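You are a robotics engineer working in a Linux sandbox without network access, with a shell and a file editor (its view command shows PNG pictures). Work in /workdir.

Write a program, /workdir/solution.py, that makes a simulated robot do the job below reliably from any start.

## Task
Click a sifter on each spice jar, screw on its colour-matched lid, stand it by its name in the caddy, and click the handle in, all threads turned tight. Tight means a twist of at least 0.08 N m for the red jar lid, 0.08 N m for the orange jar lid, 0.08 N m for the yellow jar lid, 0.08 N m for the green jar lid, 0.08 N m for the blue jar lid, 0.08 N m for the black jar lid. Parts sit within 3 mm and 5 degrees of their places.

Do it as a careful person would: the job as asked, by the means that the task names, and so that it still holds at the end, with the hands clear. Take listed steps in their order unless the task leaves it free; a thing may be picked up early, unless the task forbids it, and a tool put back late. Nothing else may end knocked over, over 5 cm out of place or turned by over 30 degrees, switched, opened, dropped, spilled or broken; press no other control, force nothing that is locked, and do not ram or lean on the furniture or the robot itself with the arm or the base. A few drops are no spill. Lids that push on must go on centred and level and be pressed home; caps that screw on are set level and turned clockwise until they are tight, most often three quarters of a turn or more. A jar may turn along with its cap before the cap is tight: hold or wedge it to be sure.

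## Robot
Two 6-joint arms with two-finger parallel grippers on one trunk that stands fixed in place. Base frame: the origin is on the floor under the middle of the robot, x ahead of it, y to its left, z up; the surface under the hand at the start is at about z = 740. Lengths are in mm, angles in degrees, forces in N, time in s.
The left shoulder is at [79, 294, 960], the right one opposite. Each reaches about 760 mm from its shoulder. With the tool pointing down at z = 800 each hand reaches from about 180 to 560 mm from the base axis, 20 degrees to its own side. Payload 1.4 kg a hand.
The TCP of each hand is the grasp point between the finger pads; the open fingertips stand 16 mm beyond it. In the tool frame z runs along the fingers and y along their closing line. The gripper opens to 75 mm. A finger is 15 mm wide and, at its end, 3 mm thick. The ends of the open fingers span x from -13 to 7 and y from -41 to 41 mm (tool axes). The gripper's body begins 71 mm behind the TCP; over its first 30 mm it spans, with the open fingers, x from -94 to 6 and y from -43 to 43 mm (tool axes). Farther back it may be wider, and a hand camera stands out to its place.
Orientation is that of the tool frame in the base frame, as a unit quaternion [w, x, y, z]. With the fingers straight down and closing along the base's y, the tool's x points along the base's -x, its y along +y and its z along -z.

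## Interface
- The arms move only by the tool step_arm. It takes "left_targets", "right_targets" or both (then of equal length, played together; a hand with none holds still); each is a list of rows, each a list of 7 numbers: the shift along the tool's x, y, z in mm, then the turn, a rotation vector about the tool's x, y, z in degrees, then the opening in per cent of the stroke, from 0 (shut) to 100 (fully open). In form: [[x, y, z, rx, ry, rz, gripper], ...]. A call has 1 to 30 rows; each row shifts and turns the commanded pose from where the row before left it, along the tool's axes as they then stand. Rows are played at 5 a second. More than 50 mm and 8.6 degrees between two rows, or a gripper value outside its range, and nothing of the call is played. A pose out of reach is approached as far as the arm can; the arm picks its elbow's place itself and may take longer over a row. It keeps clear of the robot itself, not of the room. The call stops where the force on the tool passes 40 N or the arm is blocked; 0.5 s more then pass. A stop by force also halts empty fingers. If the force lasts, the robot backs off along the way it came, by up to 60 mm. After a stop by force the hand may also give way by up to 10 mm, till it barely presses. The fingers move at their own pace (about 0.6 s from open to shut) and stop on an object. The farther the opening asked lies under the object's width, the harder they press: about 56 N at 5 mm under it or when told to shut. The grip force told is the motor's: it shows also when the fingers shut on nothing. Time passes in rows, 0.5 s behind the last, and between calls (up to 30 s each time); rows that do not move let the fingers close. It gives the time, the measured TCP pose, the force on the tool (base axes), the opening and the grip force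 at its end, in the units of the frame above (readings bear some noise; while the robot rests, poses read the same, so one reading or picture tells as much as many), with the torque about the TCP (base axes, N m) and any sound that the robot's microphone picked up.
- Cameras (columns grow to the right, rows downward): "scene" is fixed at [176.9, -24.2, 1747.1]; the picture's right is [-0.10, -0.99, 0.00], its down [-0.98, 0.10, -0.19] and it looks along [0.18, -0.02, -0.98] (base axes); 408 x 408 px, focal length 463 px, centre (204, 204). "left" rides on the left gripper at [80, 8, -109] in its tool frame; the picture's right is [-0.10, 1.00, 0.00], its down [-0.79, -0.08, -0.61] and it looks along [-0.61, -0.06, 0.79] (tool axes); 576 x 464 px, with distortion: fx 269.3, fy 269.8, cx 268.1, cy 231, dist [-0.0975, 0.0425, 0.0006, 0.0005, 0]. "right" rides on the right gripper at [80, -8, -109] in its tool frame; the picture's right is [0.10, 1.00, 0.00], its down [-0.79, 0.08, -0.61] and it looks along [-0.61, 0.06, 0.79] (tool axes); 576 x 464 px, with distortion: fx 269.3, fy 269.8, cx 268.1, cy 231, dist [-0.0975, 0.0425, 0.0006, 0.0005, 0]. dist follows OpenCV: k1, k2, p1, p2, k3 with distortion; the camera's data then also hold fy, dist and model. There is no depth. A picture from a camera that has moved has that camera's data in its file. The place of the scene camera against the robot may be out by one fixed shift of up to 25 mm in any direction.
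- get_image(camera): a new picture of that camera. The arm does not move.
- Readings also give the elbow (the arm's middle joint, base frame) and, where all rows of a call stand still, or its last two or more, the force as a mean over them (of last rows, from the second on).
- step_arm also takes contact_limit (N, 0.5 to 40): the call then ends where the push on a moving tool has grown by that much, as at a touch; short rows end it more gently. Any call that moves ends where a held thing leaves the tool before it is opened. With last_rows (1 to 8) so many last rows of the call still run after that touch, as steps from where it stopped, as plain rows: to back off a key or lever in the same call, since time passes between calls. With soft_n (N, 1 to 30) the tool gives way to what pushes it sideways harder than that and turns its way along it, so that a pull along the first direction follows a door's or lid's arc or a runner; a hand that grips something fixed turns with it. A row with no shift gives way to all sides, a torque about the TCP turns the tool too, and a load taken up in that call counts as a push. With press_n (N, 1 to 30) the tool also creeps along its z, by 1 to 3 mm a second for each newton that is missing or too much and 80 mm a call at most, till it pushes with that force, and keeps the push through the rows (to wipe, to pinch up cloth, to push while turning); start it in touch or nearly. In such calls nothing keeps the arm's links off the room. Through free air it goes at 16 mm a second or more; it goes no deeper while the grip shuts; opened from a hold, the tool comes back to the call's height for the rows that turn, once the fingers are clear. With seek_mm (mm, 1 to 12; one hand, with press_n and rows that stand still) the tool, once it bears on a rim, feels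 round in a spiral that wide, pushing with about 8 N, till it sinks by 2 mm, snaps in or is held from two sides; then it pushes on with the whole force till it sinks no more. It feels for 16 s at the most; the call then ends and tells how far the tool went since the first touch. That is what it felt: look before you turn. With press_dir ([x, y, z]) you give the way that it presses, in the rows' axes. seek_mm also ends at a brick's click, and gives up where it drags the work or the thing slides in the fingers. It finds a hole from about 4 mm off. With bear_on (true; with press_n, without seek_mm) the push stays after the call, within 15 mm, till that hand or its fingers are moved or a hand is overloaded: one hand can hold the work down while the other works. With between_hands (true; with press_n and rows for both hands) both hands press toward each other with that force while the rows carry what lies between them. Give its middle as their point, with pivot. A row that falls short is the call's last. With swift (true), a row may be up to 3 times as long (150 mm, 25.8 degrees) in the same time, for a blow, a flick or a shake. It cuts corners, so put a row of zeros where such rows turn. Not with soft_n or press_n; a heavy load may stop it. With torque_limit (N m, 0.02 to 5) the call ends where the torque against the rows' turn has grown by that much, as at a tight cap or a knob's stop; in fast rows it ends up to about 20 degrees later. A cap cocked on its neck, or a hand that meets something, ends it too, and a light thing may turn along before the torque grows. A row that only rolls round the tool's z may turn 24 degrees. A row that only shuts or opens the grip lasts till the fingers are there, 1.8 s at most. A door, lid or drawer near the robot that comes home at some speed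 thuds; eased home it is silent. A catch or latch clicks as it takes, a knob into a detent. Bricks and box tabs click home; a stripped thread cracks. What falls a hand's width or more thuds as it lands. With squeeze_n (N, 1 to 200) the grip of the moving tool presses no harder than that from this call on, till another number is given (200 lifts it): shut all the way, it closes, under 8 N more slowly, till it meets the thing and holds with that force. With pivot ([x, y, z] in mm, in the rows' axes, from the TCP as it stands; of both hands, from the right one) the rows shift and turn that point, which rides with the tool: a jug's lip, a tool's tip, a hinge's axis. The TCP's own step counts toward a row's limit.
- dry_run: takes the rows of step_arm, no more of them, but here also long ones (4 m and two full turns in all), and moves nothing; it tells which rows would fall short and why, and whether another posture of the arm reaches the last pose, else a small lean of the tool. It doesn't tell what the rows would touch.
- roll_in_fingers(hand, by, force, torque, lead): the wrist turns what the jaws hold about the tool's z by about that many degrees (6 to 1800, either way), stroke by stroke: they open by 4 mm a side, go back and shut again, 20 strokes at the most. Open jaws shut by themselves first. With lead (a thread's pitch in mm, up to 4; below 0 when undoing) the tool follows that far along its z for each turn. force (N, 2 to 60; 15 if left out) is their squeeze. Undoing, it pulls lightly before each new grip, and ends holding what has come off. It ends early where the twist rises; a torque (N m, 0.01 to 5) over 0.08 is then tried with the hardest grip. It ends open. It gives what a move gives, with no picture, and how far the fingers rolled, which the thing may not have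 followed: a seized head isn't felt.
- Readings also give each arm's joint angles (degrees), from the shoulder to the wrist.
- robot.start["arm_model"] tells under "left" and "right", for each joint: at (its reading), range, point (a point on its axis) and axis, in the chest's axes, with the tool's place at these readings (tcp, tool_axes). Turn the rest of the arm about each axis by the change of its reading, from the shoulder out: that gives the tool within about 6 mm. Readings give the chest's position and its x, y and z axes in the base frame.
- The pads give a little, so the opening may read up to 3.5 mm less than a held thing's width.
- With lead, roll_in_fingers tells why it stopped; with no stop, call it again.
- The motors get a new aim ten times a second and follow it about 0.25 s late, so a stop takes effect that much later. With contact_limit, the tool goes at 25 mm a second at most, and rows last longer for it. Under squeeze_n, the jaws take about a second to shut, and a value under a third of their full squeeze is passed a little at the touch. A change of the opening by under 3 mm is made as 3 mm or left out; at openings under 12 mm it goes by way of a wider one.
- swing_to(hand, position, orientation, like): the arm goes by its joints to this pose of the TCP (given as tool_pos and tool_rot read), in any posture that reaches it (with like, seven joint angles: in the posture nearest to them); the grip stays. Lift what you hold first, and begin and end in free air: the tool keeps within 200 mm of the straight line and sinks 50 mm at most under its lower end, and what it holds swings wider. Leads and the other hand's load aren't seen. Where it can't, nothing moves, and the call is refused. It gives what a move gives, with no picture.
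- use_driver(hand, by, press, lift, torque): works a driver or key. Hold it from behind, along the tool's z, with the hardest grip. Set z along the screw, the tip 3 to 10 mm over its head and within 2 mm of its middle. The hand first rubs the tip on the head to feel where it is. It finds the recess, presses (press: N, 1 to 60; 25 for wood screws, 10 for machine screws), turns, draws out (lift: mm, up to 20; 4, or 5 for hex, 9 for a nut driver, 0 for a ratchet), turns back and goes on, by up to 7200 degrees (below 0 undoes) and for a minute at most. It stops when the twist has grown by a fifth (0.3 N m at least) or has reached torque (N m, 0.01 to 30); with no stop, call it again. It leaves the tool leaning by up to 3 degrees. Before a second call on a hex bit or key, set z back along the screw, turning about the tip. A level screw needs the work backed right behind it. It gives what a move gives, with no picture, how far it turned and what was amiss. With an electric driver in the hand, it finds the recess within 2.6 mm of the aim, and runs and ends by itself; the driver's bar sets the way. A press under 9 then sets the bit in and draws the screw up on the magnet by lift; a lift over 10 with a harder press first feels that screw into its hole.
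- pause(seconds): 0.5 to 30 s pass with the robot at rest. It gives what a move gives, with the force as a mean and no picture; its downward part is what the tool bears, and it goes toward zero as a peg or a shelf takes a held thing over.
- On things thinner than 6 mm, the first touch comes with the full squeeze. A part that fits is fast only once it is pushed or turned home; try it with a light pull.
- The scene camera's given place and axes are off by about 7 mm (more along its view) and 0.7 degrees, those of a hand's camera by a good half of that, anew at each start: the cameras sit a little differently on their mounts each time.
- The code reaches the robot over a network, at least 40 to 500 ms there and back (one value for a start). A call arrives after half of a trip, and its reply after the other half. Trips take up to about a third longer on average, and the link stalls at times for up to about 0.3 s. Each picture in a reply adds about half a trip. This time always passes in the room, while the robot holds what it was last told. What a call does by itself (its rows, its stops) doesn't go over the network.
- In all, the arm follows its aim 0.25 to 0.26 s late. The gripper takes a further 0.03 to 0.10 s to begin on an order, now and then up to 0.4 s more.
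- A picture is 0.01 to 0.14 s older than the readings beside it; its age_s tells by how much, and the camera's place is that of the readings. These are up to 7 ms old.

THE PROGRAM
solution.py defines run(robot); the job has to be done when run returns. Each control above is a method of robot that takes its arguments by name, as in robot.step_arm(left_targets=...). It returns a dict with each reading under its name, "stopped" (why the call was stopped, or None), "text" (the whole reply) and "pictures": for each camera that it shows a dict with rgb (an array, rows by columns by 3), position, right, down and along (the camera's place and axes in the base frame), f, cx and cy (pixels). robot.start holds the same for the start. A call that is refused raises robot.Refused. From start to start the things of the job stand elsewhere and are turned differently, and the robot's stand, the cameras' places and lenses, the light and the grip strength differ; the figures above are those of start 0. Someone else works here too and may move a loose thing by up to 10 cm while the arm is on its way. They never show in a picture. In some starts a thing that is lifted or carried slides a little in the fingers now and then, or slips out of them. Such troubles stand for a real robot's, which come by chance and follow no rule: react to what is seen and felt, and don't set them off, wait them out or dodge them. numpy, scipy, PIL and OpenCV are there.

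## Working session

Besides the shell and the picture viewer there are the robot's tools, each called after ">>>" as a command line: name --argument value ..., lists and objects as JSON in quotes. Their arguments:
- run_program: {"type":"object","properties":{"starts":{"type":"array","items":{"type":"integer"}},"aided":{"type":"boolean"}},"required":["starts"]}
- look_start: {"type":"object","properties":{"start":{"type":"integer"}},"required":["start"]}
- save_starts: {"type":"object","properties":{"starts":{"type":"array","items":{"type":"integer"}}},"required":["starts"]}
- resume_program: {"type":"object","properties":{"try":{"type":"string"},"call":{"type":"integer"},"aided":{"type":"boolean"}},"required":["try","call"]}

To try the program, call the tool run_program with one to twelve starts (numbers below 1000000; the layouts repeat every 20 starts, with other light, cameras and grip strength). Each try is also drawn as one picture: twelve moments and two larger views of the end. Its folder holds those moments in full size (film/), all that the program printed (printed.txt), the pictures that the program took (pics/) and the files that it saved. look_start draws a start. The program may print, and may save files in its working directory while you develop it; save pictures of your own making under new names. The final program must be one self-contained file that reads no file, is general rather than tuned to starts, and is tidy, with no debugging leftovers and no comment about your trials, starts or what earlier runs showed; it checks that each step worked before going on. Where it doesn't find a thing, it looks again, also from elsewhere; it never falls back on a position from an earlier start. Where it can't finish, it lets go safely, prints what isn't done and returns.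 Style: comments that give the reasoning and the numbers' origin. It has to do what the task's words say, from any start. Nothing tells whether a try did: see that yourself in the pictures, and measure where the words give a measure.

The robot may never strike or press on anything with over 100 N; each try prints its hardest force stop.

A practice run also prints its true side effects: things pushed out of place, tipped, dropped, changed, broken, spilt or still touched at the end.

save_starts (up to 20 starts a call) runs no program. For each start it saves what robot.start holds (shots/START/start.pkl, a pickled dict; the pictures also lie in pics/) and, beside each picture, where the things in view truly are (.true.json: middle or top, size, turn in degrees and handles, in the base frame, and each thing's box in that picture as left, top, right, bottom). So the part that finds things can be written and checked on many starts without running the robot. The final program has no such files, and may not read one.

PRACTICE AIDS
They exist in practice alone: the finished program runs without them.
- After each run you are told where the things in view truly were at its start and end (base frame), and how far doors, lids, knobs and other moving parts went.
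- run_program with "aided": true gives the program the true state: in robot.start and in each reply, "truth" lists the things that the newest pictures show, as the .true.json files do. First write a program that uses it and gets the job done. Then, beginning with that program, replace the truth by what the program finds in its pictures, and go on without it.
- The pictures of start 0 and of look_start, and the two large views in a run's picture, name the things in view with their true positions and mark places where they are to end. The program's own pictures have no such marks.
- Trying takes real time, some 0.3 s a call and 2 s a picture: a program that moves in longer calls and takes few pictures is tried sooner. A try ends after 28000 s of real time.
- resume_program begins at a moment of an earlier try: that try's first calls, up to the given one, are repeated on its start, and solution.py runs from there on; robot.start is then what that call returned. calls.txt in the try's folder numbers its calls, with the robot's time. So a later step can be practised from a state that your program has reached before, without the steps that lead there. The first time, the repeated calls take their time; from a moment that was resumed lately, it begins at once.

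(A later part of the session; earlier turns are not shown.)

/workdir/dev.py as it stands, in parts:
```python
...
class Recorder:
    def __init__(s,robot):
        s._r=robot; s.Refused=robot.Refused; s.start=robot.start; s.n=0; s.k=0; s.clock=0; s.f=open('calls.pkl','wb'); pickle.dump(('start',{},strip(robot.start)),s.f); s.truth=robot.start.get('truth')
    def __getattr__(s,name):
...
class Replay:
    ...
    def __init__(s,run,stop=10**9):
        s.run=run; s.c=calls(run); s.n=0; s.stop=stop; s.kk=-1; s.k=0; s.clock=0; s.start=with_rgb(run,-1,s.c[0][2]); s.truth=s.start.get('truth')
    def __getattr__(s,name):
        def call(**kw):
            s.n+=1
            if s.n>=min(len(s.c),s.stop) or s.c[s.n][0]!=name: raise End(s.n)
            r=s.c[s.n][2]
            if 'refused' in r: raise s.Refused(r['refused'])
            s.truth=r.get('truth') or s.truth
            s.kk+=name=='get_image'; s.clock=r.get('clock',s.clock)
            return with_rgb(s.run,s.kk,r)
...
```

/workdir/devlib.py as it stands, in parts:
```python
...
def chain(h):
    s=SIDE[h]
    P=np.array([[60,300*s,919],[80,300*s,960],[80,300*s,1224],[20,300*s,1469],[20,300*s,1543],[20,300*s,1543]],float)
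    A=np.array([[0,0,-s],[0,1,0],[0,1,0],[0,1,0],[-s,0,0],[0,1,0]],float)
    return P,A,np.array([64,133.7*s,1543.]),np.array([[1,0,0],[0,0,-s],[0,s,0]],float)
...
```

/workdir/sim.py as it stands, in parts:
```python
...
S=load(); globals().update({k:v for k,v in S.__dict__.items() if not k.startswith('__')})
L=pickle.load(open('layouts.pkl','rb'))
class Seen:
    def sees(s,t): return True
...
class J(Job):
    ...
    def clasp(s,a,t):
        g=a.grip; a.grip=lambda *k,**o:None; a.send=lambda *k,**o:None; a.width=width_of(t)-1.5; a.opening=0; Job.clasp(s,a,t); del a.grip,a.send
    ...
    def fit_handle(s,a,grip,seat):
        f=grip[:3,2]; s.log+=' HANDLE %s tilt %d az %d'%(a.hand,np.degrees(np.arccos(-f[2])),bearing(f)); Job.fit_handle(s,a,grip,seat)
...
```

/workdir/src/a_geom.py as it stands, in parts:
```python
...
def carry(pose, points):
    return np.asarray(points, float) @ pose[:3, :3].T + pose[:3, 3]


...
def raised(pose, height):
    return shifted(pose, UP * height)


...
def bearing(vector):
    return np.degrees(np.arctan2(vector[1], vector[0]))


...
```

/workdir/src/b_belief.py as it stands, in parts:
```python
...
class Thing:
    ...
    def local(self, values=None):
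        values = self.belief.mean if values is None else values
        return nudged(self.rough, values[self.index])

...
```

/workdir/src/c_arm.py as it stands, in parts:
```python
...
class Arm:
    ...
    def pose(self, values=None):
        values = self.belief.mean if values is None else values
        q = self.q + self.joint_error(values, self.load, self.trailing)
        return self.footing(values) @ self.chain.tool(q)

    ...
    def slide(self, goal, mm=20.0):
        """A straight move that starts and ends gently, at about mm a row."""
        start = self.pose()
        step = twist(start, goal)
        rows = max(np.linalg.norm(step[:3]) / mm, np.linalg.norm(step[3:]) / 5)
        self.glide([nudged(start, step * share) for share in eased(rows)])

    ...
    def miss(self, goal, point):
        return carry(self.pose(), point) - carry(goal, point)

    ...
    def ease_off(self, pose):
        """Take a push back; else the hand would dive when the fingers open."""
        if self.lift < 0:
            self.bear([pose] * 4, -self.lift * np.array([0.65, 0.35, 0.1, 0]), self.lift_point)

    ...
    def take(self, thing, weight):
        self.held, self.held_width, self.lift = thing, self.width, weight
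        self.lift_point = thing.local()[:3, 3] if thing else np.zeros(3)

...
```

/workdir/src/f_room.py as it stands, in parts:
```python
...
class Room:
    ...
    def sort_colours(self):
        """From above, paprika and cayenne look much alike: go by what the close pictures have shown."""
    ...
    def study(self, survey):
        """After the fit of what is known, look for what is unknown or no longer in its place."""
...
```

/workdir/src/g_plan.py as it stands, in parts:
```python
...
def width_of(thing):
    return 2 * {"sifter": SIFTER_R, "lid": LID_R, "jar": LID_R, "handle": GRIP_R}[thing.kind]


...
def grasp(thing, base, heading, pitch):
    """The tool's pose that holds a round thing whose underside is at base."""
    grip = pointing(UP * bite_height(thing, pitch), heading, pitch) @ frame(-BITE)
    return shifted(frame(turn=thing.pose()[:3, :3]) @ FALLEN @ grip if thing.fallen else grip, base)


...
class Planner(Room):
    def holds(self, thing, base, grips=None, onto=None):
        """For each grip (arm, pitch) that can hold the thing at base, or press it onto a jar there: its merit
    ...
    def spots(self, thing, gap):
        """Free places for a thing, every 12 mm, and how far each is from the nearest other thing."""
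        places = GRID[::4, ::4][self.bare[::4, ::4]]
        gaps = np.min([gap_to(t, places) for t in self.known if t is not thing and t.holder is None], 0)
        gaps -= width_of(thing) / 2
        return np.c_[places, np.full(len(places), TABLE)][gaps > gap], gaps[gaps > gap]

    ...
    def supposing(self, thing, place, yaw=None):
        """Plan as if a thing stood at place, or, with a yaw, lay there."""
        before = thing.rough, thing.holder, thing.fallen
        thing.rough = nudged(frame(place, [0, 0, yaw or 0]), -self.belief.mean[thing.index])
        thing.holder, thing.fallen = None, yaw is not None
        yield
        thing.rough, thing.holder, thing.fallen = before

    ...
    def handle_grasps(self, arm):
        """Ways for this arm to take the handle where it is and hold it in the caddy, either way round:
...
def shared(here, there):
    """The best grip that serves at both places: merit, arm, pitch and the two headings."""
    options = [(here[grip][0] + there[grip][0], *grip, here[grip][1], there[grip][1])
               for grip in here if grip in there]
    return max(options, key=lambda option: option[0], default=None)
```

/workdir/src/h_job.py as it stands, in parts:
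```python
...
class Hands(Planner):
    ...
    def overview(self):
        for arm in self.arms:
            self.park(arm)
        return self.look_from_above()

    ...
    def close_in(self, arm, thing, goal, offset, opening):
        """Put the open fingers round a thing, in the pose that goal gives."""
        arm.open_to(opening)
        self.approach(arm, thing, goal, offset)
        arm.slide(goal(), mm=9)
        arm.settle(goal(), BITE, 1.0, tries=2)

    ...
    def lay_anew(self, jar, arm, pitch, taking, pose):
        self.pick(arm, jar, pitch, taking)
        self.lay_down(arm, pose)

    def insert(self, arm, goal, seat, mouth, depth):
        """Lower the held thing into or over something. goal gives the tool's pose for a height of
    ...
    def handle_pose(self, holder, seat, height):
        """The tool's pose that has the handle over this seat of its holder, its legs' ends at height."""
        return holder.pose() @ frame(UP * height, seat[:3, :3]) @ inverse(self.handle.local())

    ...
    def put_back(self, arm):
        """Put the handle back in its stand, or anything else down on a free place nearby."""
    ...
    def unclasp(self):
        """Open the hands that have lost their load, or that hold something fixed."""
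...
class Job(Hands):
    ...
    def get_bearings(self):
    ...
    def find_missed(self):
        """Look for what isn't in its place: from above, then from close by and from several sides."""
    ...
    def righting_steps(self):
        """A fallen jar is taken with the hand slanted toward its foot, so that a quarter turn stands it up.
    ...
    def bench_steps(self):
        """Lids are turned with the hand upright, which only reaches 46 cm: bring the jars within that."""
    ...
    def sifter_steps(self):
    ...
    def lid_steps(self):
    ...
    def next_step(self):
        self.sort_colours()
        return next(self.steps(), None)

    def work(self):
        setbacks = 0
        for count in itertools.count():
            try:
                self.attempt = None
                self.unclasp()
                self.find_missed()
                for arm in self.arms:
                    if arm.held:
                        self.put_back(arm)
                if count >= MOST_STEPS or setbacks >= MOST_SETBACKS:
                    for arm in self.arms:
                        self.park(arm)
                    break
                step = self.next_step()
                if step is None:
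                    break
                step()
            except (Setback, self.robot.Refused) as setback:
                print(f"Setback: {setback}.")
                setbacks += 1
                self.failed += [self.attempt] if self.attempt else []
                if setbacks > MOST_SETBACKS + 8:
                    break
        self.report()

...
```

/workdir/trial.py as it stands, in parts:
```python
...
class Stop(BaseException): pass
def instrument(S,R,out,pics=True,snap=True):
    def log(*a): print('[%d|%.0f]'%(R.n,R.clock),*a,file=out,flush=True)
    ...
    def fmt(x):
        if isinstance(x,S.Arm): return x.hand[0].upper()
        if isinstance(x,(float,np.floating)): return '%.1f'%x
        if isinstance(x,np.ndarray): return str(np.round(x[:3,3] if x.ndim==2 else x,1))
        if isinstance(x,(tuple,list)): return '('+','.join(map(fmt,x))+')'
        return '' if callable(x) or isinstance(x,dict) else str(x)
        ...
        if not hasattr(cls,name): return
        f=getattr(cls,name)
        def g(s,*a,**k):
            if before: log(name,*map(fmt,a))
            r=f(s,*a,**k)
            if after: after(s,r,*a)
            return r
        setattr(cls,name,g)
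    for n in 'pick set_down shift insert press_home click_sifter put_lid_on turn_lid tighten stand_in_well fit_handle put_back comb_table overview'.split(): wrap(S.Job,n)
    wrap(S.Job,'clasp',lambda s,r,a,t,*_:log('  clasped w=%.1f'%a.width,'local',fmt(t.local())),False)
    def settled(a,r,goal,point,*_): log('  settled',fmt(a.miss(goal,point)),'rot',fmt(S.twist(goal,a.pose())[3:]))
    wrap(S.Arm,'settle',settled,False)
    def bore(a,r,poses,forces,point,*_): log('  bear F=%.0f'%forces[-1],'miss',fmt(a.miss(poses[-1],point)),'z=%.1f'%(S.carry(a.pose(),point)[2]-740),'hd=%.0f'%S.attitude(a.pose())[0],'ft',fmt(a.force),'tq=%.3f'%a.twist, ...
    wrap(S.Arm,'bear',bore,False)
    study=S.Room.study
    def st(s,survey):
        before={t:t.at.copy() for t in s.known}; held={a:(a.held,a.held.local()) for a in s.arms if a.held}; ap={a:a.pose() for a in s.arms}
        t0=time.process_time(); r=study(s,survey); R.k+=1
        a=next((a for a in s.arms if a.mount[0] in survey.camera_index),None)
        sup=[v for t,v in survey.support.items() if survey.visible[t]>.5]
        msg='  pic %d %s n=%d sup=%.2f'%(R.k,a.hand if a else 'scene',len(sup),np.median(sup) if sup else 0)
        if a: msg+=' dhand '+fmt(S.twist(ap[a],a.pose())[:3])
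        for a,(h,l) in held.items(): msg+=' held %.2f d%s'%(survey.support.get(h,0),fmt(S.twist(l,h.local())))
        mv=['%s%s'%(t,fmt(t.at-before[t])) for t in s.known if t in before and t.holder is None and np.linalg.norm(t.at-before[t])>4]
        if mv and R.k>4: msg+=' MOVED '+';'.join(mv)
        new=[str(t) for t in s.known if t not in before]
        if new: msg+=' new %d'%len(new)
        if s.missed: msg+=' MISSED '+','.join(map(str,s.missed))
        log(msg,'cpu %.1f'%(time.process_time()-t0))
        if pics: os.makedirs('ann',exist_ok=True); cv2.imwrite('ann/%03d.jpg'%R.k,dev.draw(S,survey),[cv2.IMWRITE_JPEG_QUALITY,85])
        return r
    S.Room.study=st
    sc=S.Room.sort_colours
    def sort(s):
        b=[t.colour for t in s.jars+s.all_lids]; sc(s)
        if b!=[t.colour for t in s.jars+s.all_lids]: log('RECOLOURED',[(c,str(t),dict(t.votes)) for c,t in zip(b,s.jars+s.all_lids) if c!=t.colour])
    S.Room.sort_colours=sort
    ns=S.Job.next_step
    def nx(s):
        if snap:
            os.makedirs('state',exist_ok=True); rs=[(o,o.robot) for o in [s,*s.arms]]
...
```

View /workdir/v/a.png

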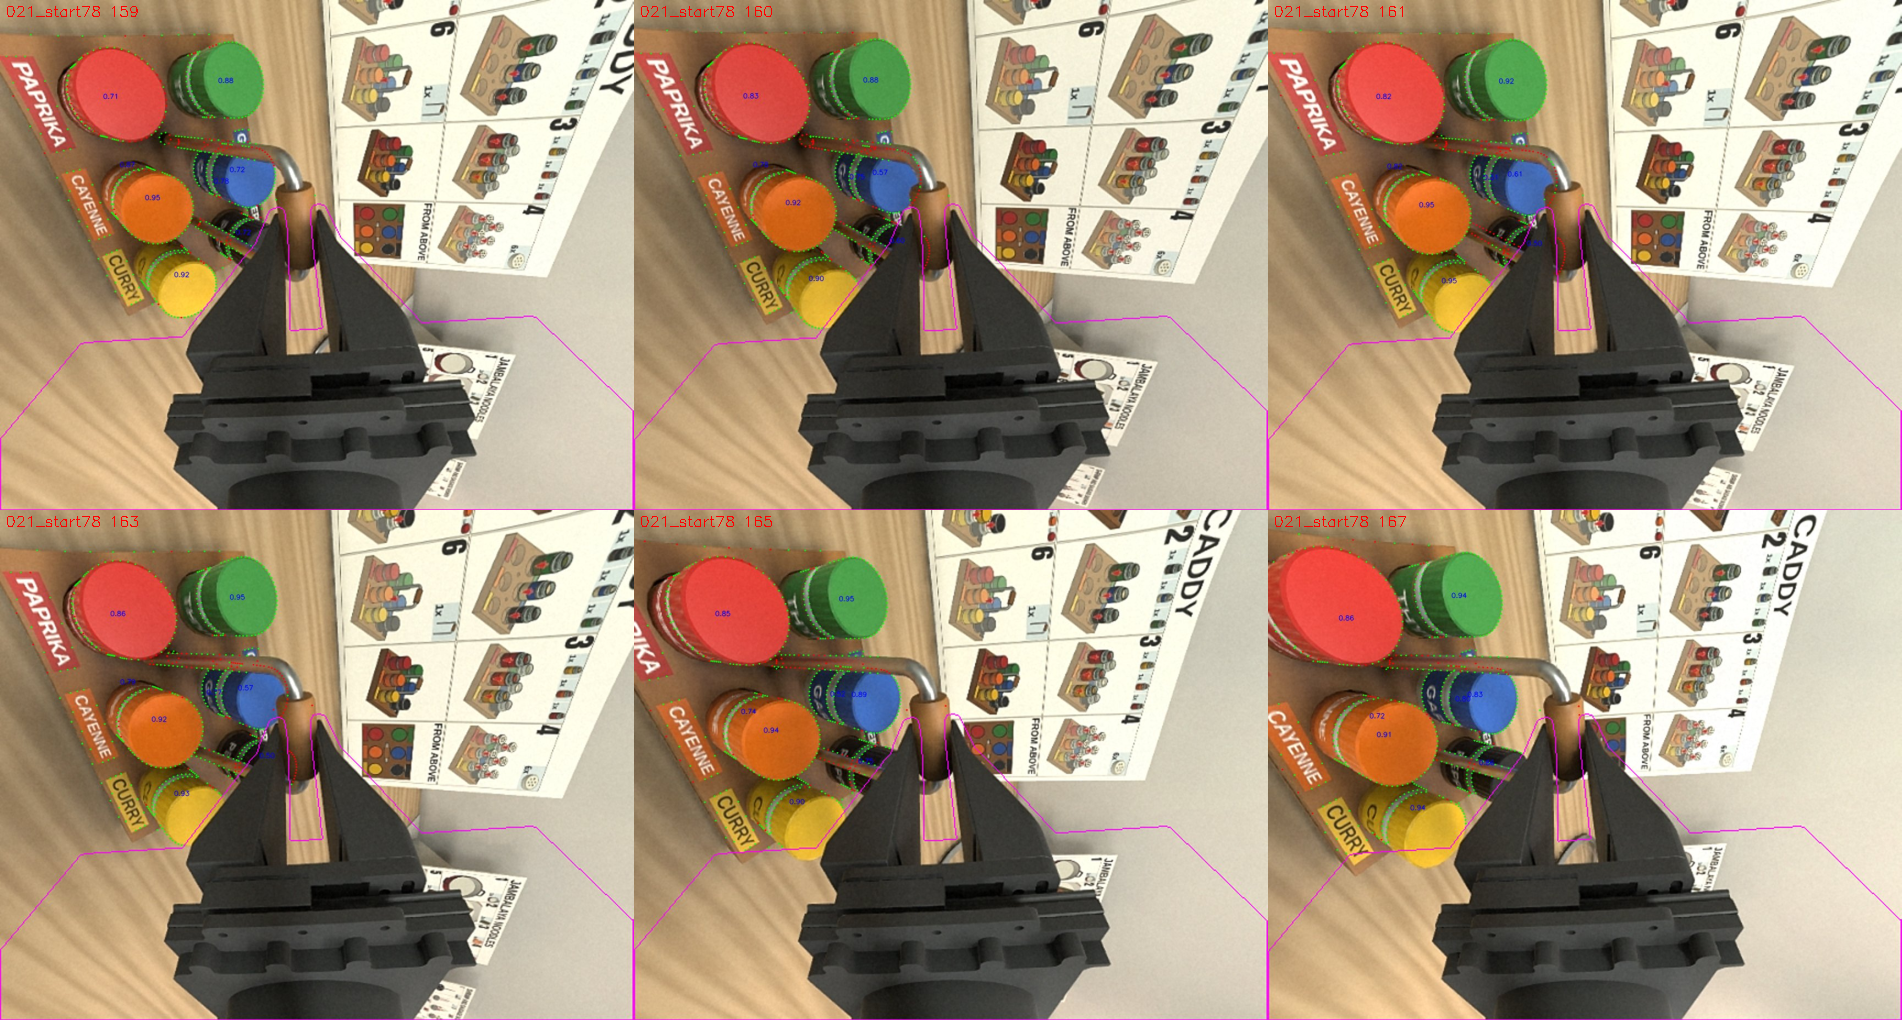

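```bash
cd /workdir; python - <<'E'
import re
s=open('trial.py').read()
s=s.replace("put_back comb_table overview'","put_back comb_table overview lay_anew lay_down lay_aside'")
s=s.replace("if s.missed: msg+=","fl=['%s %.2f@%.0f'%(t,survey.support.get(t,-1),S.bearing(t.pose()[:3,0])) for t in s.known if t.fallen]\n        if fl: msg+=' FALLEN '+','.join(fl)\n        if s.missed: msg+=")
s=s.replace("t0=time.process_time(); r=study(s,survey); R.k+=1","t0=time.process_time(); r=study(s,survey); R.k=R.pics\n        if R.pre: before,held,ap=R.pre; R.pre=None")
s=s.replace("    S.Room.study=st\n","""    S.Room.study=st; R.pre=None
    def pre(s): R.pre={t:t.at.copy() for t in s.known},{a:(a.held,a.held.local()) for a in s.arms if a.held},{a:a.pose() for a in s.arms}
    vo,lfa=S.Room.view_of,S.Room.look_from_above
    def view_of(s,a):
        if R.pre: log('  RETAKE')
        v=vo(s,a); pre(s); return v
    def above(s): pre(s); return lfa(s)
    S.Room.view_of=view_of; S.Room.look_from_above=above
    steer=S.Arm.steer
    def steered(a,goal,point,mm=2.0,rest=0):
        steer(a,goal,point,mm,rest)
        if mm==1.5: log('  sank',fmt(a.miss(goal,point)),'z=%.1f'%(S.carry(a.pose(),point)[2]-740))
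    S.Arm.steer=steered
""")
open('trial.py','w').write(s)
s=open('dev.py').read()
s=s.replace("s.n=0; s.k=0; s.clock=0; s.f=","s.n=0; s.k=0; s.pics=0; s.pre=None; s.clock=0; s.f=")
s=s.replace("            s.n+=1\n            try:","            s.n+=1; s.pics+=name=='get_image'\n            try:")
s=s.replace("s.kk=-1; s.k=0;","s.kk=-1; s.k=0; s.pre=None;")
s=s.replace("            s.kk+=name=='get_image';","            s.kk+=name=='get_image'; s.pics=s.kk+1;")
open('dev.py','w').write(s)
E
cat > x1.py <<'E'
"""practice: lay jars down, stand them up; cycle the handle"""
import numpy as np, itertools, trial
def guarded(S,j,f):
    for _ in range(3):
        try:
            j.unclasp(); j.find_missed()
            for a in j.arms:
                if a.held: j.put_back(a)
            return f()
        except S.Setback as e: S.print('Setback:',e); j.failed+=[j.attempt] if j.attempt else []
def lay(S,j,jar,rng,pitches):
    here=j.holds(jar,jar.at,list(itertools.product(j.arms,pitches)))
    places=j.spots(jar,38)[0]; places=places[(places[:,0]>270)&(places[:,0]<590)]
    for _ in range(300):
        place,yaw=places[rng.integers(len(places))],rng.uniform(0,360)
        with j.supposing(jar,place,yaw):
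            leg=S.shared(here,j.holds(jar,place,list(here)))
            if leg: pose=S.grasp(jar,place,leg[4],leg[2]); break
    else: S.log('no way to lay',jar); return
    S.log('PRACTICE lay',jar,place,round(yaw)); j.lay_anew(jar,leg[1],leg[2],leg[3],pose)
def mode(S,R,start):
    rng=np.random.default_rng(start); j=S.Job(R); j.get_bearings(); j.sort_colours()
    cols=list(S.WELLS); mine=[next(t for t in j.jars if t.colour==cols[(start+k)%6]) for k in (0,3)]
    if start%2:   # cap one
        jar=mine[0]; jah=j.jars_at_hand; j.jars_at_hand=lambda:[t for t in jah() if t is jar]
        for _ in range(8):
            if jar.fast: break
            guarded(S,j,lambda:next(itertools.chain(j.bench_steps(),j.sifter_steps(),j.lid_steps()),lambda:0)())
        del j.jars_at_hand
    for jar in mine:
        guarded(S,j,lambda:jar.fallen or lay(S,j,jar,rng,(50,55,-45)))
        guarded(S,j,lambda:jar.fallen and lay(S,j,jar,rng,(90,-90,110)))
    S.log('PRACTICE recover')
    for _ in range(8):
        if guarded(S,j,lambda:(j.next_step(),next(j.righting_steps(),lambda:'end')())[1])=='end': break
    S.log('PRACTICE standing',[(str(t),t.fallen,t.rough is not None) for t in mine])
    def cycle():
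        _,arm,grip,seat=max([(m,a,g,s) for a in j.arms for m,g,s in j.handle_grasps(a)],key=lambda o:o[0])
        h=j.handle; S.log('fit_handle',arm.hand[0].upper())
        j.close_in(arm,h,lambda:h.pose()@grip,-45*(h.pose()@grip)[:3,2],S.width_of(h)+2*S.SPARE); j.clasp(arm,h)
        arm.slide(S.raised(arm.pose(),34),mm=5)
        for _ in range(2):
            j.insert(arm,lambda z:j.handle_pose(j.caddy,seat,z),j.caddy,30,9); arm.ease_off(arm.pose()); arm.take(h,.6); arm.slide(S.raised(arm.pose(),34),mm=5)
        j.put_back(arm)
    guarded(S,j,cycle)
    guarded(S,j,lambda:j.fit_handle(*max([(m,a,g,s) for a in j.arms for m,g,s in j.handle_grasps(a)],key=lambda o:o[0])[1:]))
    j.overview(); S.print('handle',j.handle.fast)
E
cat > solution.py <<'E'
import sys; sys.path.insert(0,'/workdir')
import trial, x1
def run(robot): trial.run(robot, x1.mode)
E
sed -i 's/^class Seen:/class Seen:\n    support={}/' sim.py; timeout 500 bash -c 'OMP_NUM_THREADS=1 python sim.py 0 3' | cut -c1-400
```

```text
The job is done.
0 22s robot 755s pics 136 DONE   Rredj0>(348,-276) Rgrej10>(300,-360) Rblaj20>(492,-324) Rs-12 Rs10 Rs0 Rs0 Rs0 Rs0 Ryell0/200 Lgrel0>(300,12) Lblul0>(336,-72) Rblal-12>(252,-108) Rgrel0/200 Rblul0/200 Rblal0/200 Lredl0>(300,12) Loral28>(312,-84) Rredl0/200 Roral0/200 Lyelj28 Roraj28 Rredj20 Rbluj20 Rblaj28 Rgrej10 HANDLE left tilt 24 az -96
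The job is done.
3 27s robot 685s pics 121 DONE   Rredj10>(276,-276) Rbluj20>(348,120) Rgrej28>(516,-276) Rs-12 Rs-12 Rs-12 Rs0 Rs10 Ls0 Lblul0/200 Lredl0>(312,-36) Loral10>(300,-132) Rredl0/200 Roral0/200 Rgrel0/200 Ryell0/200 Rblal0/200 Rgrej28 Rbluj28 Rblaj0 Rredj20 Roraj0 Ryelj0 HANDLE left tilt 29 az -120
```

>>> run_program --starts '[0,1,2,3,4,5,16,17]'

```text
start 0: the program ran to its end; ended at 438 s after 201 calls; force stops 0; side effects: none; picture: runs/024_start0/film.png
truly, at the start (base frame, mm): spice caddy middle [507.0, -5.0, 755.0], turned 75.0 degrees; paprika jar middle [531.0, -250.0, 780.0], turned -115.0 degrees; cayenne jar middle [397.0, -361.0, 780.0], turned -12.0 degrees; curry jar middle [343.0, -175.0, 780.0], turned 26.0 degrees; thyme jar middle [531.0, -175.0, 780.0], turned -115.0 degrees; garlic jar middle [438.0, -244.0, 780.0], turned -80.0 degrees; pepper jar middle [593.0, -334.0, 780.0], turned -76.0 degrees; sifter middle [343.0, -101.0, 745.0], turned -4.0 degrees; red jar lid middle [382.0, 246.0, 751.0], turned 167.0 degrees; sifter middle [283.0, -103.0, 745.0], turned -78.0 degrees; orange jar lid middle [492.0, 251.0, 751.0], turned 24.0 degrees; sifter middle [214.0, -76.0, 745.0], turned -71.0 degrees; yellow jar lid middle [312.0, 104.0, 751.0], turned 27.0 degrees; sifter middle [344.0, -38.0, 745.0], turned -86.0 degrees; green jar lid middle [390.0, 163.0, 751.0], turned 0.0 degrees; sifter middle [251.0, 3.0, 745.0], turned -86.0 degrees
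truly, at the end (base frame, mm): spice caddy middle [507.0, -5.0, 755.0], turned 75.0 degrees; paprika jar middle [281.0, -229.0, 780.0], turned 50.0 degrees; cayenne jar middle [398.0, -362.0, 780.0], turned -12.0 degrees; curry jar middle [343.0, -175.0, 780.0], turned 26.0 degrees; thyme jar middle [306.0, -405.0, 780.0], turned -160.0 degrees; garlic jar middle [438.0, -244.0, 780.0], turned -80.0 degrees; pepper jar middle [593.0, -334.0, 780.0], turned -76.0 degrees; sifter middle [343.0, -101.0, 745.0], turned -4.0 degrees; red jar lid middle [382.0, 246.0, 751.0], turned 167.0 degrees; sifter middle [283.0, -103.0, 745.0], turned -78.0 degrees; orange jar lid middle [492.0, 251.0, 751.0], turned 24.0 degrees; sifter middle [214.0, -76.0, 745.0], turned -71.0 degrees; yellow jar lid middle [312.0, 104.0, 751.0], turned 27.0 degrees; sifter middle [344.0, -38.0, 745.0], turned -86.0 degrees; green jar lid middle [390.0, 163.0, 751.0], turned 0.0 degrees; sifter middle [251.0, 3.0, 745.0], turned -86.0 degrees
handle True

start 1: the program ran to its end; ended at 614 s after 296 calls; force stops 0; side effects: none; picture: runs/024_start1/film.png
truly, at the start (base frame, mm): spice caddy middle [555.0, 46.0, 755.0], turned -24.0 degrees; paprika jar middle [678.0, -122.0, 780.0], turned -86.0 degrees; cayenne jar middle [444.0, -298.0, 780.0], turned 21.0 degrees; curry jar middle [415.0, -134.0, 780.0], turned 52.0 degrees; thyme jar middle [592.0, -132.0, 780.0], turned -116.0 degrees; garlic jar middle [496.0, -174.0, 780.0], turned -97.0 degrees; pepper jar middle [596.0, -268.0, 780.0], turned -66.0 degrees; sifter middle [249.0, -71.0, 745.0], turned -66.0 degrees; red jar lid middle [426.0, 281.0, 751.0], turned 131.0 degrees; sifter middle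 [261.0, 16.0, 745.0], turned -78.0 degrees; orange jar lid middle [576.0, 262.0, 751.0], turned -99.0 degrees; sifter middle [284.0, 99.0, 745.0], turned -108.0 degrees; yellow jar lid middle [289.0, 178.0, 751.0], turned 50.0 degrees; sifter middle [339.0, -114.0, 745.0], turned -71.0 degrees; green jar lid middle [370.0, 193.0, 751.0], turned -65.0 degrees; sifter middle [348.0, 12.0, 745.0], turned -78.0 degrees
truly, at the end (base frame, mm): spice caddy middle [555.0, 46.0, 755.0], turned -24.0 degrees; paprika jar middle [678.0, -122.0, 780.0], turned -86.0 degrees; cayenne jar middle [257.0, -241.0, 780.0], turned -66.0 degrees; curry jar middle [415.0, -134.0, 780.0], turned 52.0 degrees; thyme jar middle [592.0, -132.0, 780.0], turned -116.0 degrees; garlic jar middle [307.0, -326.0, 780.0], turned 178.0 degrees; pepper jar middle [596.0, -268.0, 780.0], turned -66.0 degrees; red jar lid middle [426.0, 281.0, 751.0], turned 131.0 degrees; sifter middle [261.0, 16.0, 745.0], turned -78.0 degrees; orange jar lid middle [576.0, 262.0, 751.0], turned -99.0 degrees; sifter middle [284.0, 99.0, 745.0], turned -108.0 degrees; yellow jar lid middle [289.0, 178.0, 751.0], turned 50.0 degrees; sifter middle [339.0, -114.0, 745.0], turned -71.0 degrees; green jar lid middle [370.0, 193.0, 751.0], turned -65.0 degrees; sifter middle [348.0, 12.0, 745.0], turned -78.0 degrees; blue jar lid middle [307.0, -326.0, 813.0], turned 113.0 degrees
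handle True

start 2: the program ran to its end; ended at 488 s after 217 calls; force stops 0; side effects: none; picture: runs/024_start2/film.png
truly, at the start (base frame, mm): spice caddy middle [496.0, 36.0, 755.0], turned -90.0 degrees; paprika jar middle [646.0, -143.0, 780.0], turned -99.0 degrees; cayenne jar middle [452.0, -288.0, 780.0], turned -131.0 degrees; curry jar middle [488.0, -115.0, 780.0], turned -141.0 degrees; thyme jar middle [642.0, -34.0, 780.0], turned 61.0 degrees; garlic jar middle [347.0, -176.0, 780.0], turned 142.0 degrees; pepper jar middle [488.0, -208.0, 780.0], turned 86.0 degrees; sifter middle [307.0, -85.0, 745.0], turned -93.0 degrees; red jar lid middle [426.0, 286.0, 751.0], turned -88.0 degrees; sifter middle [232.0, -14.0, 745.0], turned -89.0 degrees; orange jar lid middle [538.0, 283.0, 751.0], turned -86.0 degrees; sifter middle [270.0, 91.0, 745.0], turned -86.0 degrees; yellow jar lid middle [272.0, 164.0, 751.0], turned -44.0 degrees; sifter middle [371.0, -46.0, 745.0], turned -51.0 degrees; green jar lid middle [357.0, 213.0, 751.0], turned -23.0 degrees; sifter middle [353.0, 62.0, 745.0], turned -153.0 degrees
truly, at the end (base frame, mm): spice caddy middle [496.0, 36.0, 755.0], turned -89.0 degrees; paprika jar middle [646.0, -143.0, 780.0], turned -99.0 degrees; cayenne jar middle [452.0, -288.0, 780.0], turned -131.0 degrees; curry jar middle [255.0, -167.0, 780.0], turned 51.0 degrees; thyme jar middle [642.0, -34.0, 780.0], turned 61.0 degrees; garlic jar middle [347.0, -176.0, 780.0], turned 142.0 degrees; pepper jar middle [294.0, -334.0, 780.0], turned -172.0 degrees; sifter middle [307.0, -85.0, 745.0], turned -93.0 degrees; red jar lid middle [426.0, 286.0, 751.0], turned -88.0 degrees; sifter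 middle [232.0, -14.0, 745.0], turned -89.0 degrees; orange jar lid middle [538.0, 283.0, 751.0], turned -86.0 degrees; sifter middle [270.0, 91.0, 745.0], turned -86.0 degrees; yellow jar lid middle [272.0, 164.0, 751.0], turned -44.0 degrees; sifter middle [371.0, -46.0, 745.0], turned -51.0 degrees; green jar lid middle [357.0, 213.0, 751.0], turned -23.0 degrees; sifter middle [353.0, 62.0, 745.0], turned -153.0 degrees
handle True

start 3: the program ran to its end; ended at 821 s after 424 calls; force stops 0; side effects: none; picture: runs/024_start3/film.png
truly, at the start (base frame, mm): spice caddy middle [492.0, -59.0, 755.0], turned -91.0 degrees; paprika jar middle [531.0, -300.0, 780.0], turned -115.0 degrees; cayenne jar middle [364.0, -317.0, 780.0], turned 148.0 degrees; curry jar middle [434.0, -221.0, 780.0], turned -63.0 degrees; thyme jar middle [617.0, -234.0, 780.0], turned 27.0 degrees; garlic jar middle [534.0, -212.0, 780.0], turned -71.0 degrees; pepper jar middle [442.0, -332.0, 780.0], turned -60.0 degrees; sifter middle [210.0, -189.0, 745.0], turned -83.0 degrees; red jar lid middle [381.0, 197.0, 751.0], turned 96.0 degrees; sifter middle [233.0, -101.0, 745.0], turned -90.0 degrees; orange jar lid middle [470.0, 169.0, 751.0], turned -95.0 degrees; sifter middle [192.0, 29.0, 745.0], turned -96.0 degrees; yellow jar lid middle [248.0, 93.0, 751.0], turned -162.0 degrees; sifter middle [349.0, -181.0, 745.0], turned -21.0 degrees; green jar lid middle [366.0, 44.0, 751.0], turned -91.0 degrees; sifter middle [309.0, -96.0, 745.0], turned 61.0 degrees
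truly, at the end (base frame, mm): spice caddy middle [491.0, -59.0, 755.0], turned -91.0 degrees; paprika jar middle [289.0, -380.0, 780.0], turned -159.0 degrees; cayenne jar middle [364.0, -317.0, 780.0], turned 148.0 degrees; curry jar middle [434.0, -221.0, 780.0], turned -63.0 degrees; thyme jar middle [278.0, -271.0, 780.0], turned -112.0 degrees; garlic jar middle [534.0, -212.0, 780.0], turned -71.0 degrees; pepper jar middle [442.0, -332.0, 780.0], turned -60.0 degrees; red jar lid middle [289.0, -380.0, 813.0], turned 25.0 degrees; sifter middle [233.0, -101.0, 745.0], turned -90.0 degrees; orange jar lid middle [470.0, 169.0, 751.0], turned -95.0 degrees; sifter middle [192.0, 29.0, 745.0], turned -96.0 degrees; yellow jar lid middle [248.0, 93.0, 751.0], turned -162.0 degrees; sifter middle [349.0, -181.0, 745.0], turned -21.0 degrees; green jar lid middle [366.0, 44.0, 751.0], turned -91.0 degrees; sifter middle [309.0, -96.0, 745.0], turned 61.0 degrees; blue jar lid middle [504.0, 103.0, 751.0], turned -84.0 degrees
Setback: the blue jar is gone from its place, and may be in the way
Setback: the blue jar is gone from its place, and may be in the way
handle True

start 4: the program ran to its end; ended at 644 s after 331 calls; force stops 0; side effects: none; picture: runs/024_start4/film.png
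truly, at the start (base frame, mm): spice caddy middle [481.0, -60.0, 755.0], turned -90.0 degrees; paprika jar middle [619.0, -290.0, 780.0], turned -129.0 degrees; cayenne jar middle [418.0, -375.0, 780.0], turned 152.0 degrees; curry jar middle [411.0, -237.0, 780.0], turned 83.0 degrees; thyme jar middle [604.0, -160.0, 780.0], turned 164.0 degrees; garlic jar middle [539.0, -315.0, 780.0], turned -120.0 degrees; pepper jar middle [730.0, -357.0, 780.0], turned 152.0 degrees; sifter middle [338.0, -245.0, 745.0], turned -63.0 degrees; red jar lid middle [431.0, 181.0, 751.0], turned -90.0 degrees; sifter middle [256.0, -151.0, 745.0], turned -65.0 degrees; orange jar lid middle [499.0, 172.0, 751.0], turned -165.0 degrees; sifter middle [252.0, 18.0, 745.0], turned -63.0 degrees; yellow jar lid middle [324.0, 96.0, 751.0], turned -80.0 degrees; sifter middle [346.0, -154.0, 745.0], turned -154.0 degrees; green jar lid middle [402.0, 102.0, 751.0], turned -139.0 degrees; sifter middle [326.0, -77.0, 745.0], turned -111.0 degrees
truly, at the end (base frame, mm): spice caddy middle [481.0, -60.0, 755.0], turned -90.0 degrees; paprika jar middle [619.0, -290.0, 780.0], turned -129.0 degrees; cayenne jar middle [285.0, -306.0, 780.0], turned -35.0 degrees; curry jar middle [411.0, -237.0, 780.0], turned 83.0 degrees; thyme jar middle [604.0, -160.0, 780.0], turned 164.0 degrees; garlic jar middle [258.0, -390.0, 780.0], turned -43.0 degrees; pepper jar middle [730.0, -357.0, 780.0], turned 152.0 degrees; sifter middle [338.0, -245.0, 745.0], turned -63.0 degrees; red jar lid middle [431.0, 181.0, 751.0], turned -90.0 degrees; sifter middle [256.0, -151.0, 745.0], turned -65.0 degrees; orange jar lid middle [499.0, 172.0, 751.0], turned -165.0 degrees; sifter middle [252.0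, 18.0, 745.0], turned -63.0 degrees; yellow jar lid middle [324.0, 96.0, 751.0], turned -80.0 degrees; sifter middle [346.0, -154.0, 745.0], turned -154.0 degrees; green jar lid middle [402.0, 102.0, 751.0], turned -139.0 degrees; sifter middle [326.0, -77.0, 745.0], turned -111.0 degrees
Setback: the right arm stopped in row 9 (right hand): the held thing left the tool
Setback: the stand isn't to be seen in its place
handle True

start 5: the program ran to its end; ended at 999 s after 523 calls; force stops 0; side effects: none; picture: runs/024_start5/film.png
truly, at the start (base frame, mm): spice caddy middle [514.0, -109.0, 755.0], turned -136.0 degrees; paprika jar middle [400.0, -331.0, 780.0], turned -152.0 degrees; cayenne jar middle [236.0, -221.0, 780.0], turned 115.0 degrees; curry jar middle [380.0, -228.0, 780.0], turned 1.0 degrees; thyme jar middle [501.0, -308.0, 780.0], turned -136.0 degrees; garlic jar middle [338.0, -293.0, 780.0], turned 54.0 degrees; pepper jar middle [237.0, -359.0, 780.0], turned -112.0 degrees; sifter middle [308.0, -11.0, 745.0], turned -164.0 degrees; red jar lid middle [645.0, 106.0, 751.0], turned -135.0 degrees; sifter middle [350.0, 36.0, 745.0], turned -135.0 degrees; orange jar lid middle [691.0, 41.0, 751.0], turned -138.0 degrees; sifter middle [392.0, 91.0, 745.0], turned -135.0 degrees; yellow jar lid middle [478.0, 154.0, 751.0], turned 105.0 degrees; sifter middle [328.0, -90.0, 745.0], turned -43.0 degrees; green jar lid middle [551.0, 75.0, 751.0], turned 1.0 degrees; sifter middle [397.0, -28.0, 745.0], turned -110.0 degrees
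truly, at the end (base frame, mm): spice caddy middle [514.0, -109.0, 755.0], turned -136.0 degrees; paprika jar middle [400.0, -331.0, 780.0], turned -152.0 degrees; cayenne jar middle [236.0, -221.0, 780.0], turned 115.0 degrees; curry jar middle [301.0, -131.0, 780.0], turned 120.0 degrees; thyme jar middle [501.0, -308.0, 780.0], turned -136.0 degrees; garlic jar middle [338.0, -293.0, 780.0], turned 54.0 degrees; pepper jar middle [290.0, -370.0, 780.0], turned -168.0 degrees; sifter middle [308.0, -11.0, 745.0], turned -164.0 degrees; red jar lid middle [645.0, 106.0, 751.0], turned -135.0 degrees; sifter middle [350.0, 36.0, 745.0], turned -135.0 degrees; orange jar lid middle [691.0, 41.0, 751.0], turned -138.0 degrees; sifter middle [392.0, 91.0, 745.0], turned -135.0 degrees; yellow jar lid middle [301.0, -131.0, 813.0], turned 168.0 degrees; green jar lid middle [551.0, 75.0, 751.0], turned 1.0 degrees; sifter middle [397.0, -28.0, 745.0], turned -110.0 degrees; blue jar lid middle [646.0, -22.0, 751.0], turned -143.0 degrees
Setback: the left arm stopped in row 8 (left hand): the held thing left the tool
Setback: the handle doesn't lie in the fingers as it should
Setback: the handle keeps landing on the rim of the stand
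Setback: the right arm stopped in row 4 (right hand): the arm was blocked
Setback: the handle keeps landing on the rim of the stand
Setback: the handle isn't to be seen in its place
The handle can't be found.
Setback: the handle isn't to be seen in its place
handle False

start 16: the program ran to its end; ended at 729 s after 307 calls; force stops 0; side effects: none; picture: runs/024_start16/film.png
truly, at the start (base frame, mm): spice caddy middle [441.0, 75.0, 755.0], turned -91.0 degrees; paprika jar middle [572.0, -149.0, 780.0], turned -98.0 degrees; cayenne jar middle [329.0, -115.0, 780.0], turned 78.0 degrees; curry jar middle [462.0, -81.0, 780.0], turned -66.0 degrees; thyme jar middle [577.0, -33.0, 780.0], turned 172.0 degrees; garlic jar middle [462.0, -152.0, 780.0], turned -92.0 degrees; pepper jar middle [573.0, -236.0, 780.0], turned -171.0 degrees; sifter middle [221.0, -71.0, 745.0], turned -115.0 degrees; red jar lid middle [388.0, 347.0, 751.0], turned -70.0 degrees; sifter middle [221.0, 77.0, 745.0], turned -62.0 degrees; orange jar lid middle [467.0, 331.0, 751.0], turned -82.0 degrees; sifter middle [229.0, 164.0, 745.0], turned -82.0 degrees; yellow jar lid middle [251.0, 238.0, 751.0], turned 56.0 degrees; sifter middle [307.0, 13.0, 745.0], turned 5.0 degrees; green jar lid middle [343.0, 240.0, 751.0], turned -104.0 degrees; sifter middle [319.0, 71.0, 745.0], turned 77.0 degrees
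truly, at the end (base frame, mm): spice caddy middle [441.0, 75.0, 755.0], turned -91.0 degrees; paprika jar middle [572.0, -149.0, 780.0], turned -98.0 degrees; cayenne jar middle [289.0, -382.0, 780.0], turned -89.0 degrees; curry jar middle [462.0, -81.0, 780.0], turned -66.0 degrees; thyme jar middle [577.0, -33.0, 780.0], turned 172.0 degrees; garlic jar middle [277.0, -285.0, 780.0], turned 90.0 degrees; pepper jar middle [573.0, -236.0, 780.0], turned -171.0 degrees; sifter middle [221.0, -71.0, 745.0], turned -115.0 degrees; red jar lid middle [388.0, 347.0, 751.0], turned -70.0 degrees; sifter middle [221.0, 77.0, 745.0], turned -62.0 degrees; orange jar lid middle [467.0, 331.0, 751.0], turned -82.0 degrees; sifter middle [229.0, 164.0, 745.0], turned -82.0 degrees; yellow jar lid middle [251.0, 238.0, 751.0], turned 56.0 degrees; sifter middle [307.0, 13.0, 745.0], turned 5.0 degrees; green jar lid middle [343.0, 240.0, 751.0], turned -104.0 degrees; sifter middle [319.0, 71.0, 745.0], turned 77.0 degrees
Setback: the yellow jar is gone from its place, and may be in the way
Setback: the handle isn't to be seen in its place
Setback: the handle isn't to be seen in its place
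handle False

start 17: the program ran to its end; ended at 629 s after 279 calls; force stops 0; side effects: none; picture: runs/024_start17/film.png
truly, at the start (base frame, mm): spice caddy middle [507.0, 11.0, 755.0], turned -16.0 degrees; paprika jar middle [608.0, -261.0, 780.0], turned -156.0 degrees; cayenne jar middle [352.0, -342.0, 780.0], turned 72.0 degrees; curry jar middle [467.0, -153.0, 780.0], turned 67.0 degrees; thyme jar middle [582.0, -163.0, 780.0], turned 102.0 degrees; garlic jar middle [427.0, -278.0, 780.0], turned -95.0 degrees; pepper jar middle [522.0, -273.0, 780.0], turned 82.0 degrees; sifter middle [273.0, -163.0, 745.0], turned -92.0 degrees; red jar lid middle [360.0, 235.0, 751.0], turned -91.0 degrees; sifter middle [343.0, -125.0, 745.0], turned -96.0 degrees; orange jar lid middle [436.0, 234.0, 751.0], turned -87.0 degrees; sifter middle [234.0, -26.0, 745.0], turned -90.0 degrees; yellow jar lid middle [260.0, 169.0, 751.0], turned -75.0 degrees; sifter middle [263.0, -94.0, 745.0], turned -74.0 degrees; green jar lid middle [339.0, 140.0, 751.0], turned 178.0 degrees; sifter middle [336.0, -43.0, 745.0], turned -22.0 degrees
truly, at the end (base frame, mm): spice caddy middle [507.0, 11.0, 755.0], turned -16.0 degrees; paprika jar middle [608.0, -261.0, 780.0], turned -156.0 degrees; cayenne jar middle [352.0, -342.0, 780.0], turned 72.0 degrees; thyme jar middle [582.0, -163.0, 780.0], turned 102.0 degrees; garlic jar middle [427.0, -278.0, 780.0], turned -95.0 degrees; pepper jar middle [266.0, -302.0, 780.0], turned -96.0 degrees; red jar lid middle [360.0, 235.0, 751.0], turned -91.0 degrees; sifter middle [343.0, -125.0, 745.0], turned -96.0 degrees; orange jar lid middle [436.0, 234.0, 751.0], turned -87.0 degrees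; sifter middle [234.0, -26.0, 745.0], turned -90.0 degrees; yellow jar lid middle [266.0, -206.0, 813.0], turned -54.0 degrees; sifter middle [263.0, -94.0, 745.0], turned -74.0 degrees; green jar lid middle [339.0, 140.0, 751.0], turned 178.0 degrees; sifter middle [336.0, -43.0, 745.0], turned -22.0 degrees; blue jar lid middle [507.0, 161.0, 751.0], turned -89.0 degrees; sifter middle [253.0, 87.0, 745.0], turned -115.0 degrees
handle True
```

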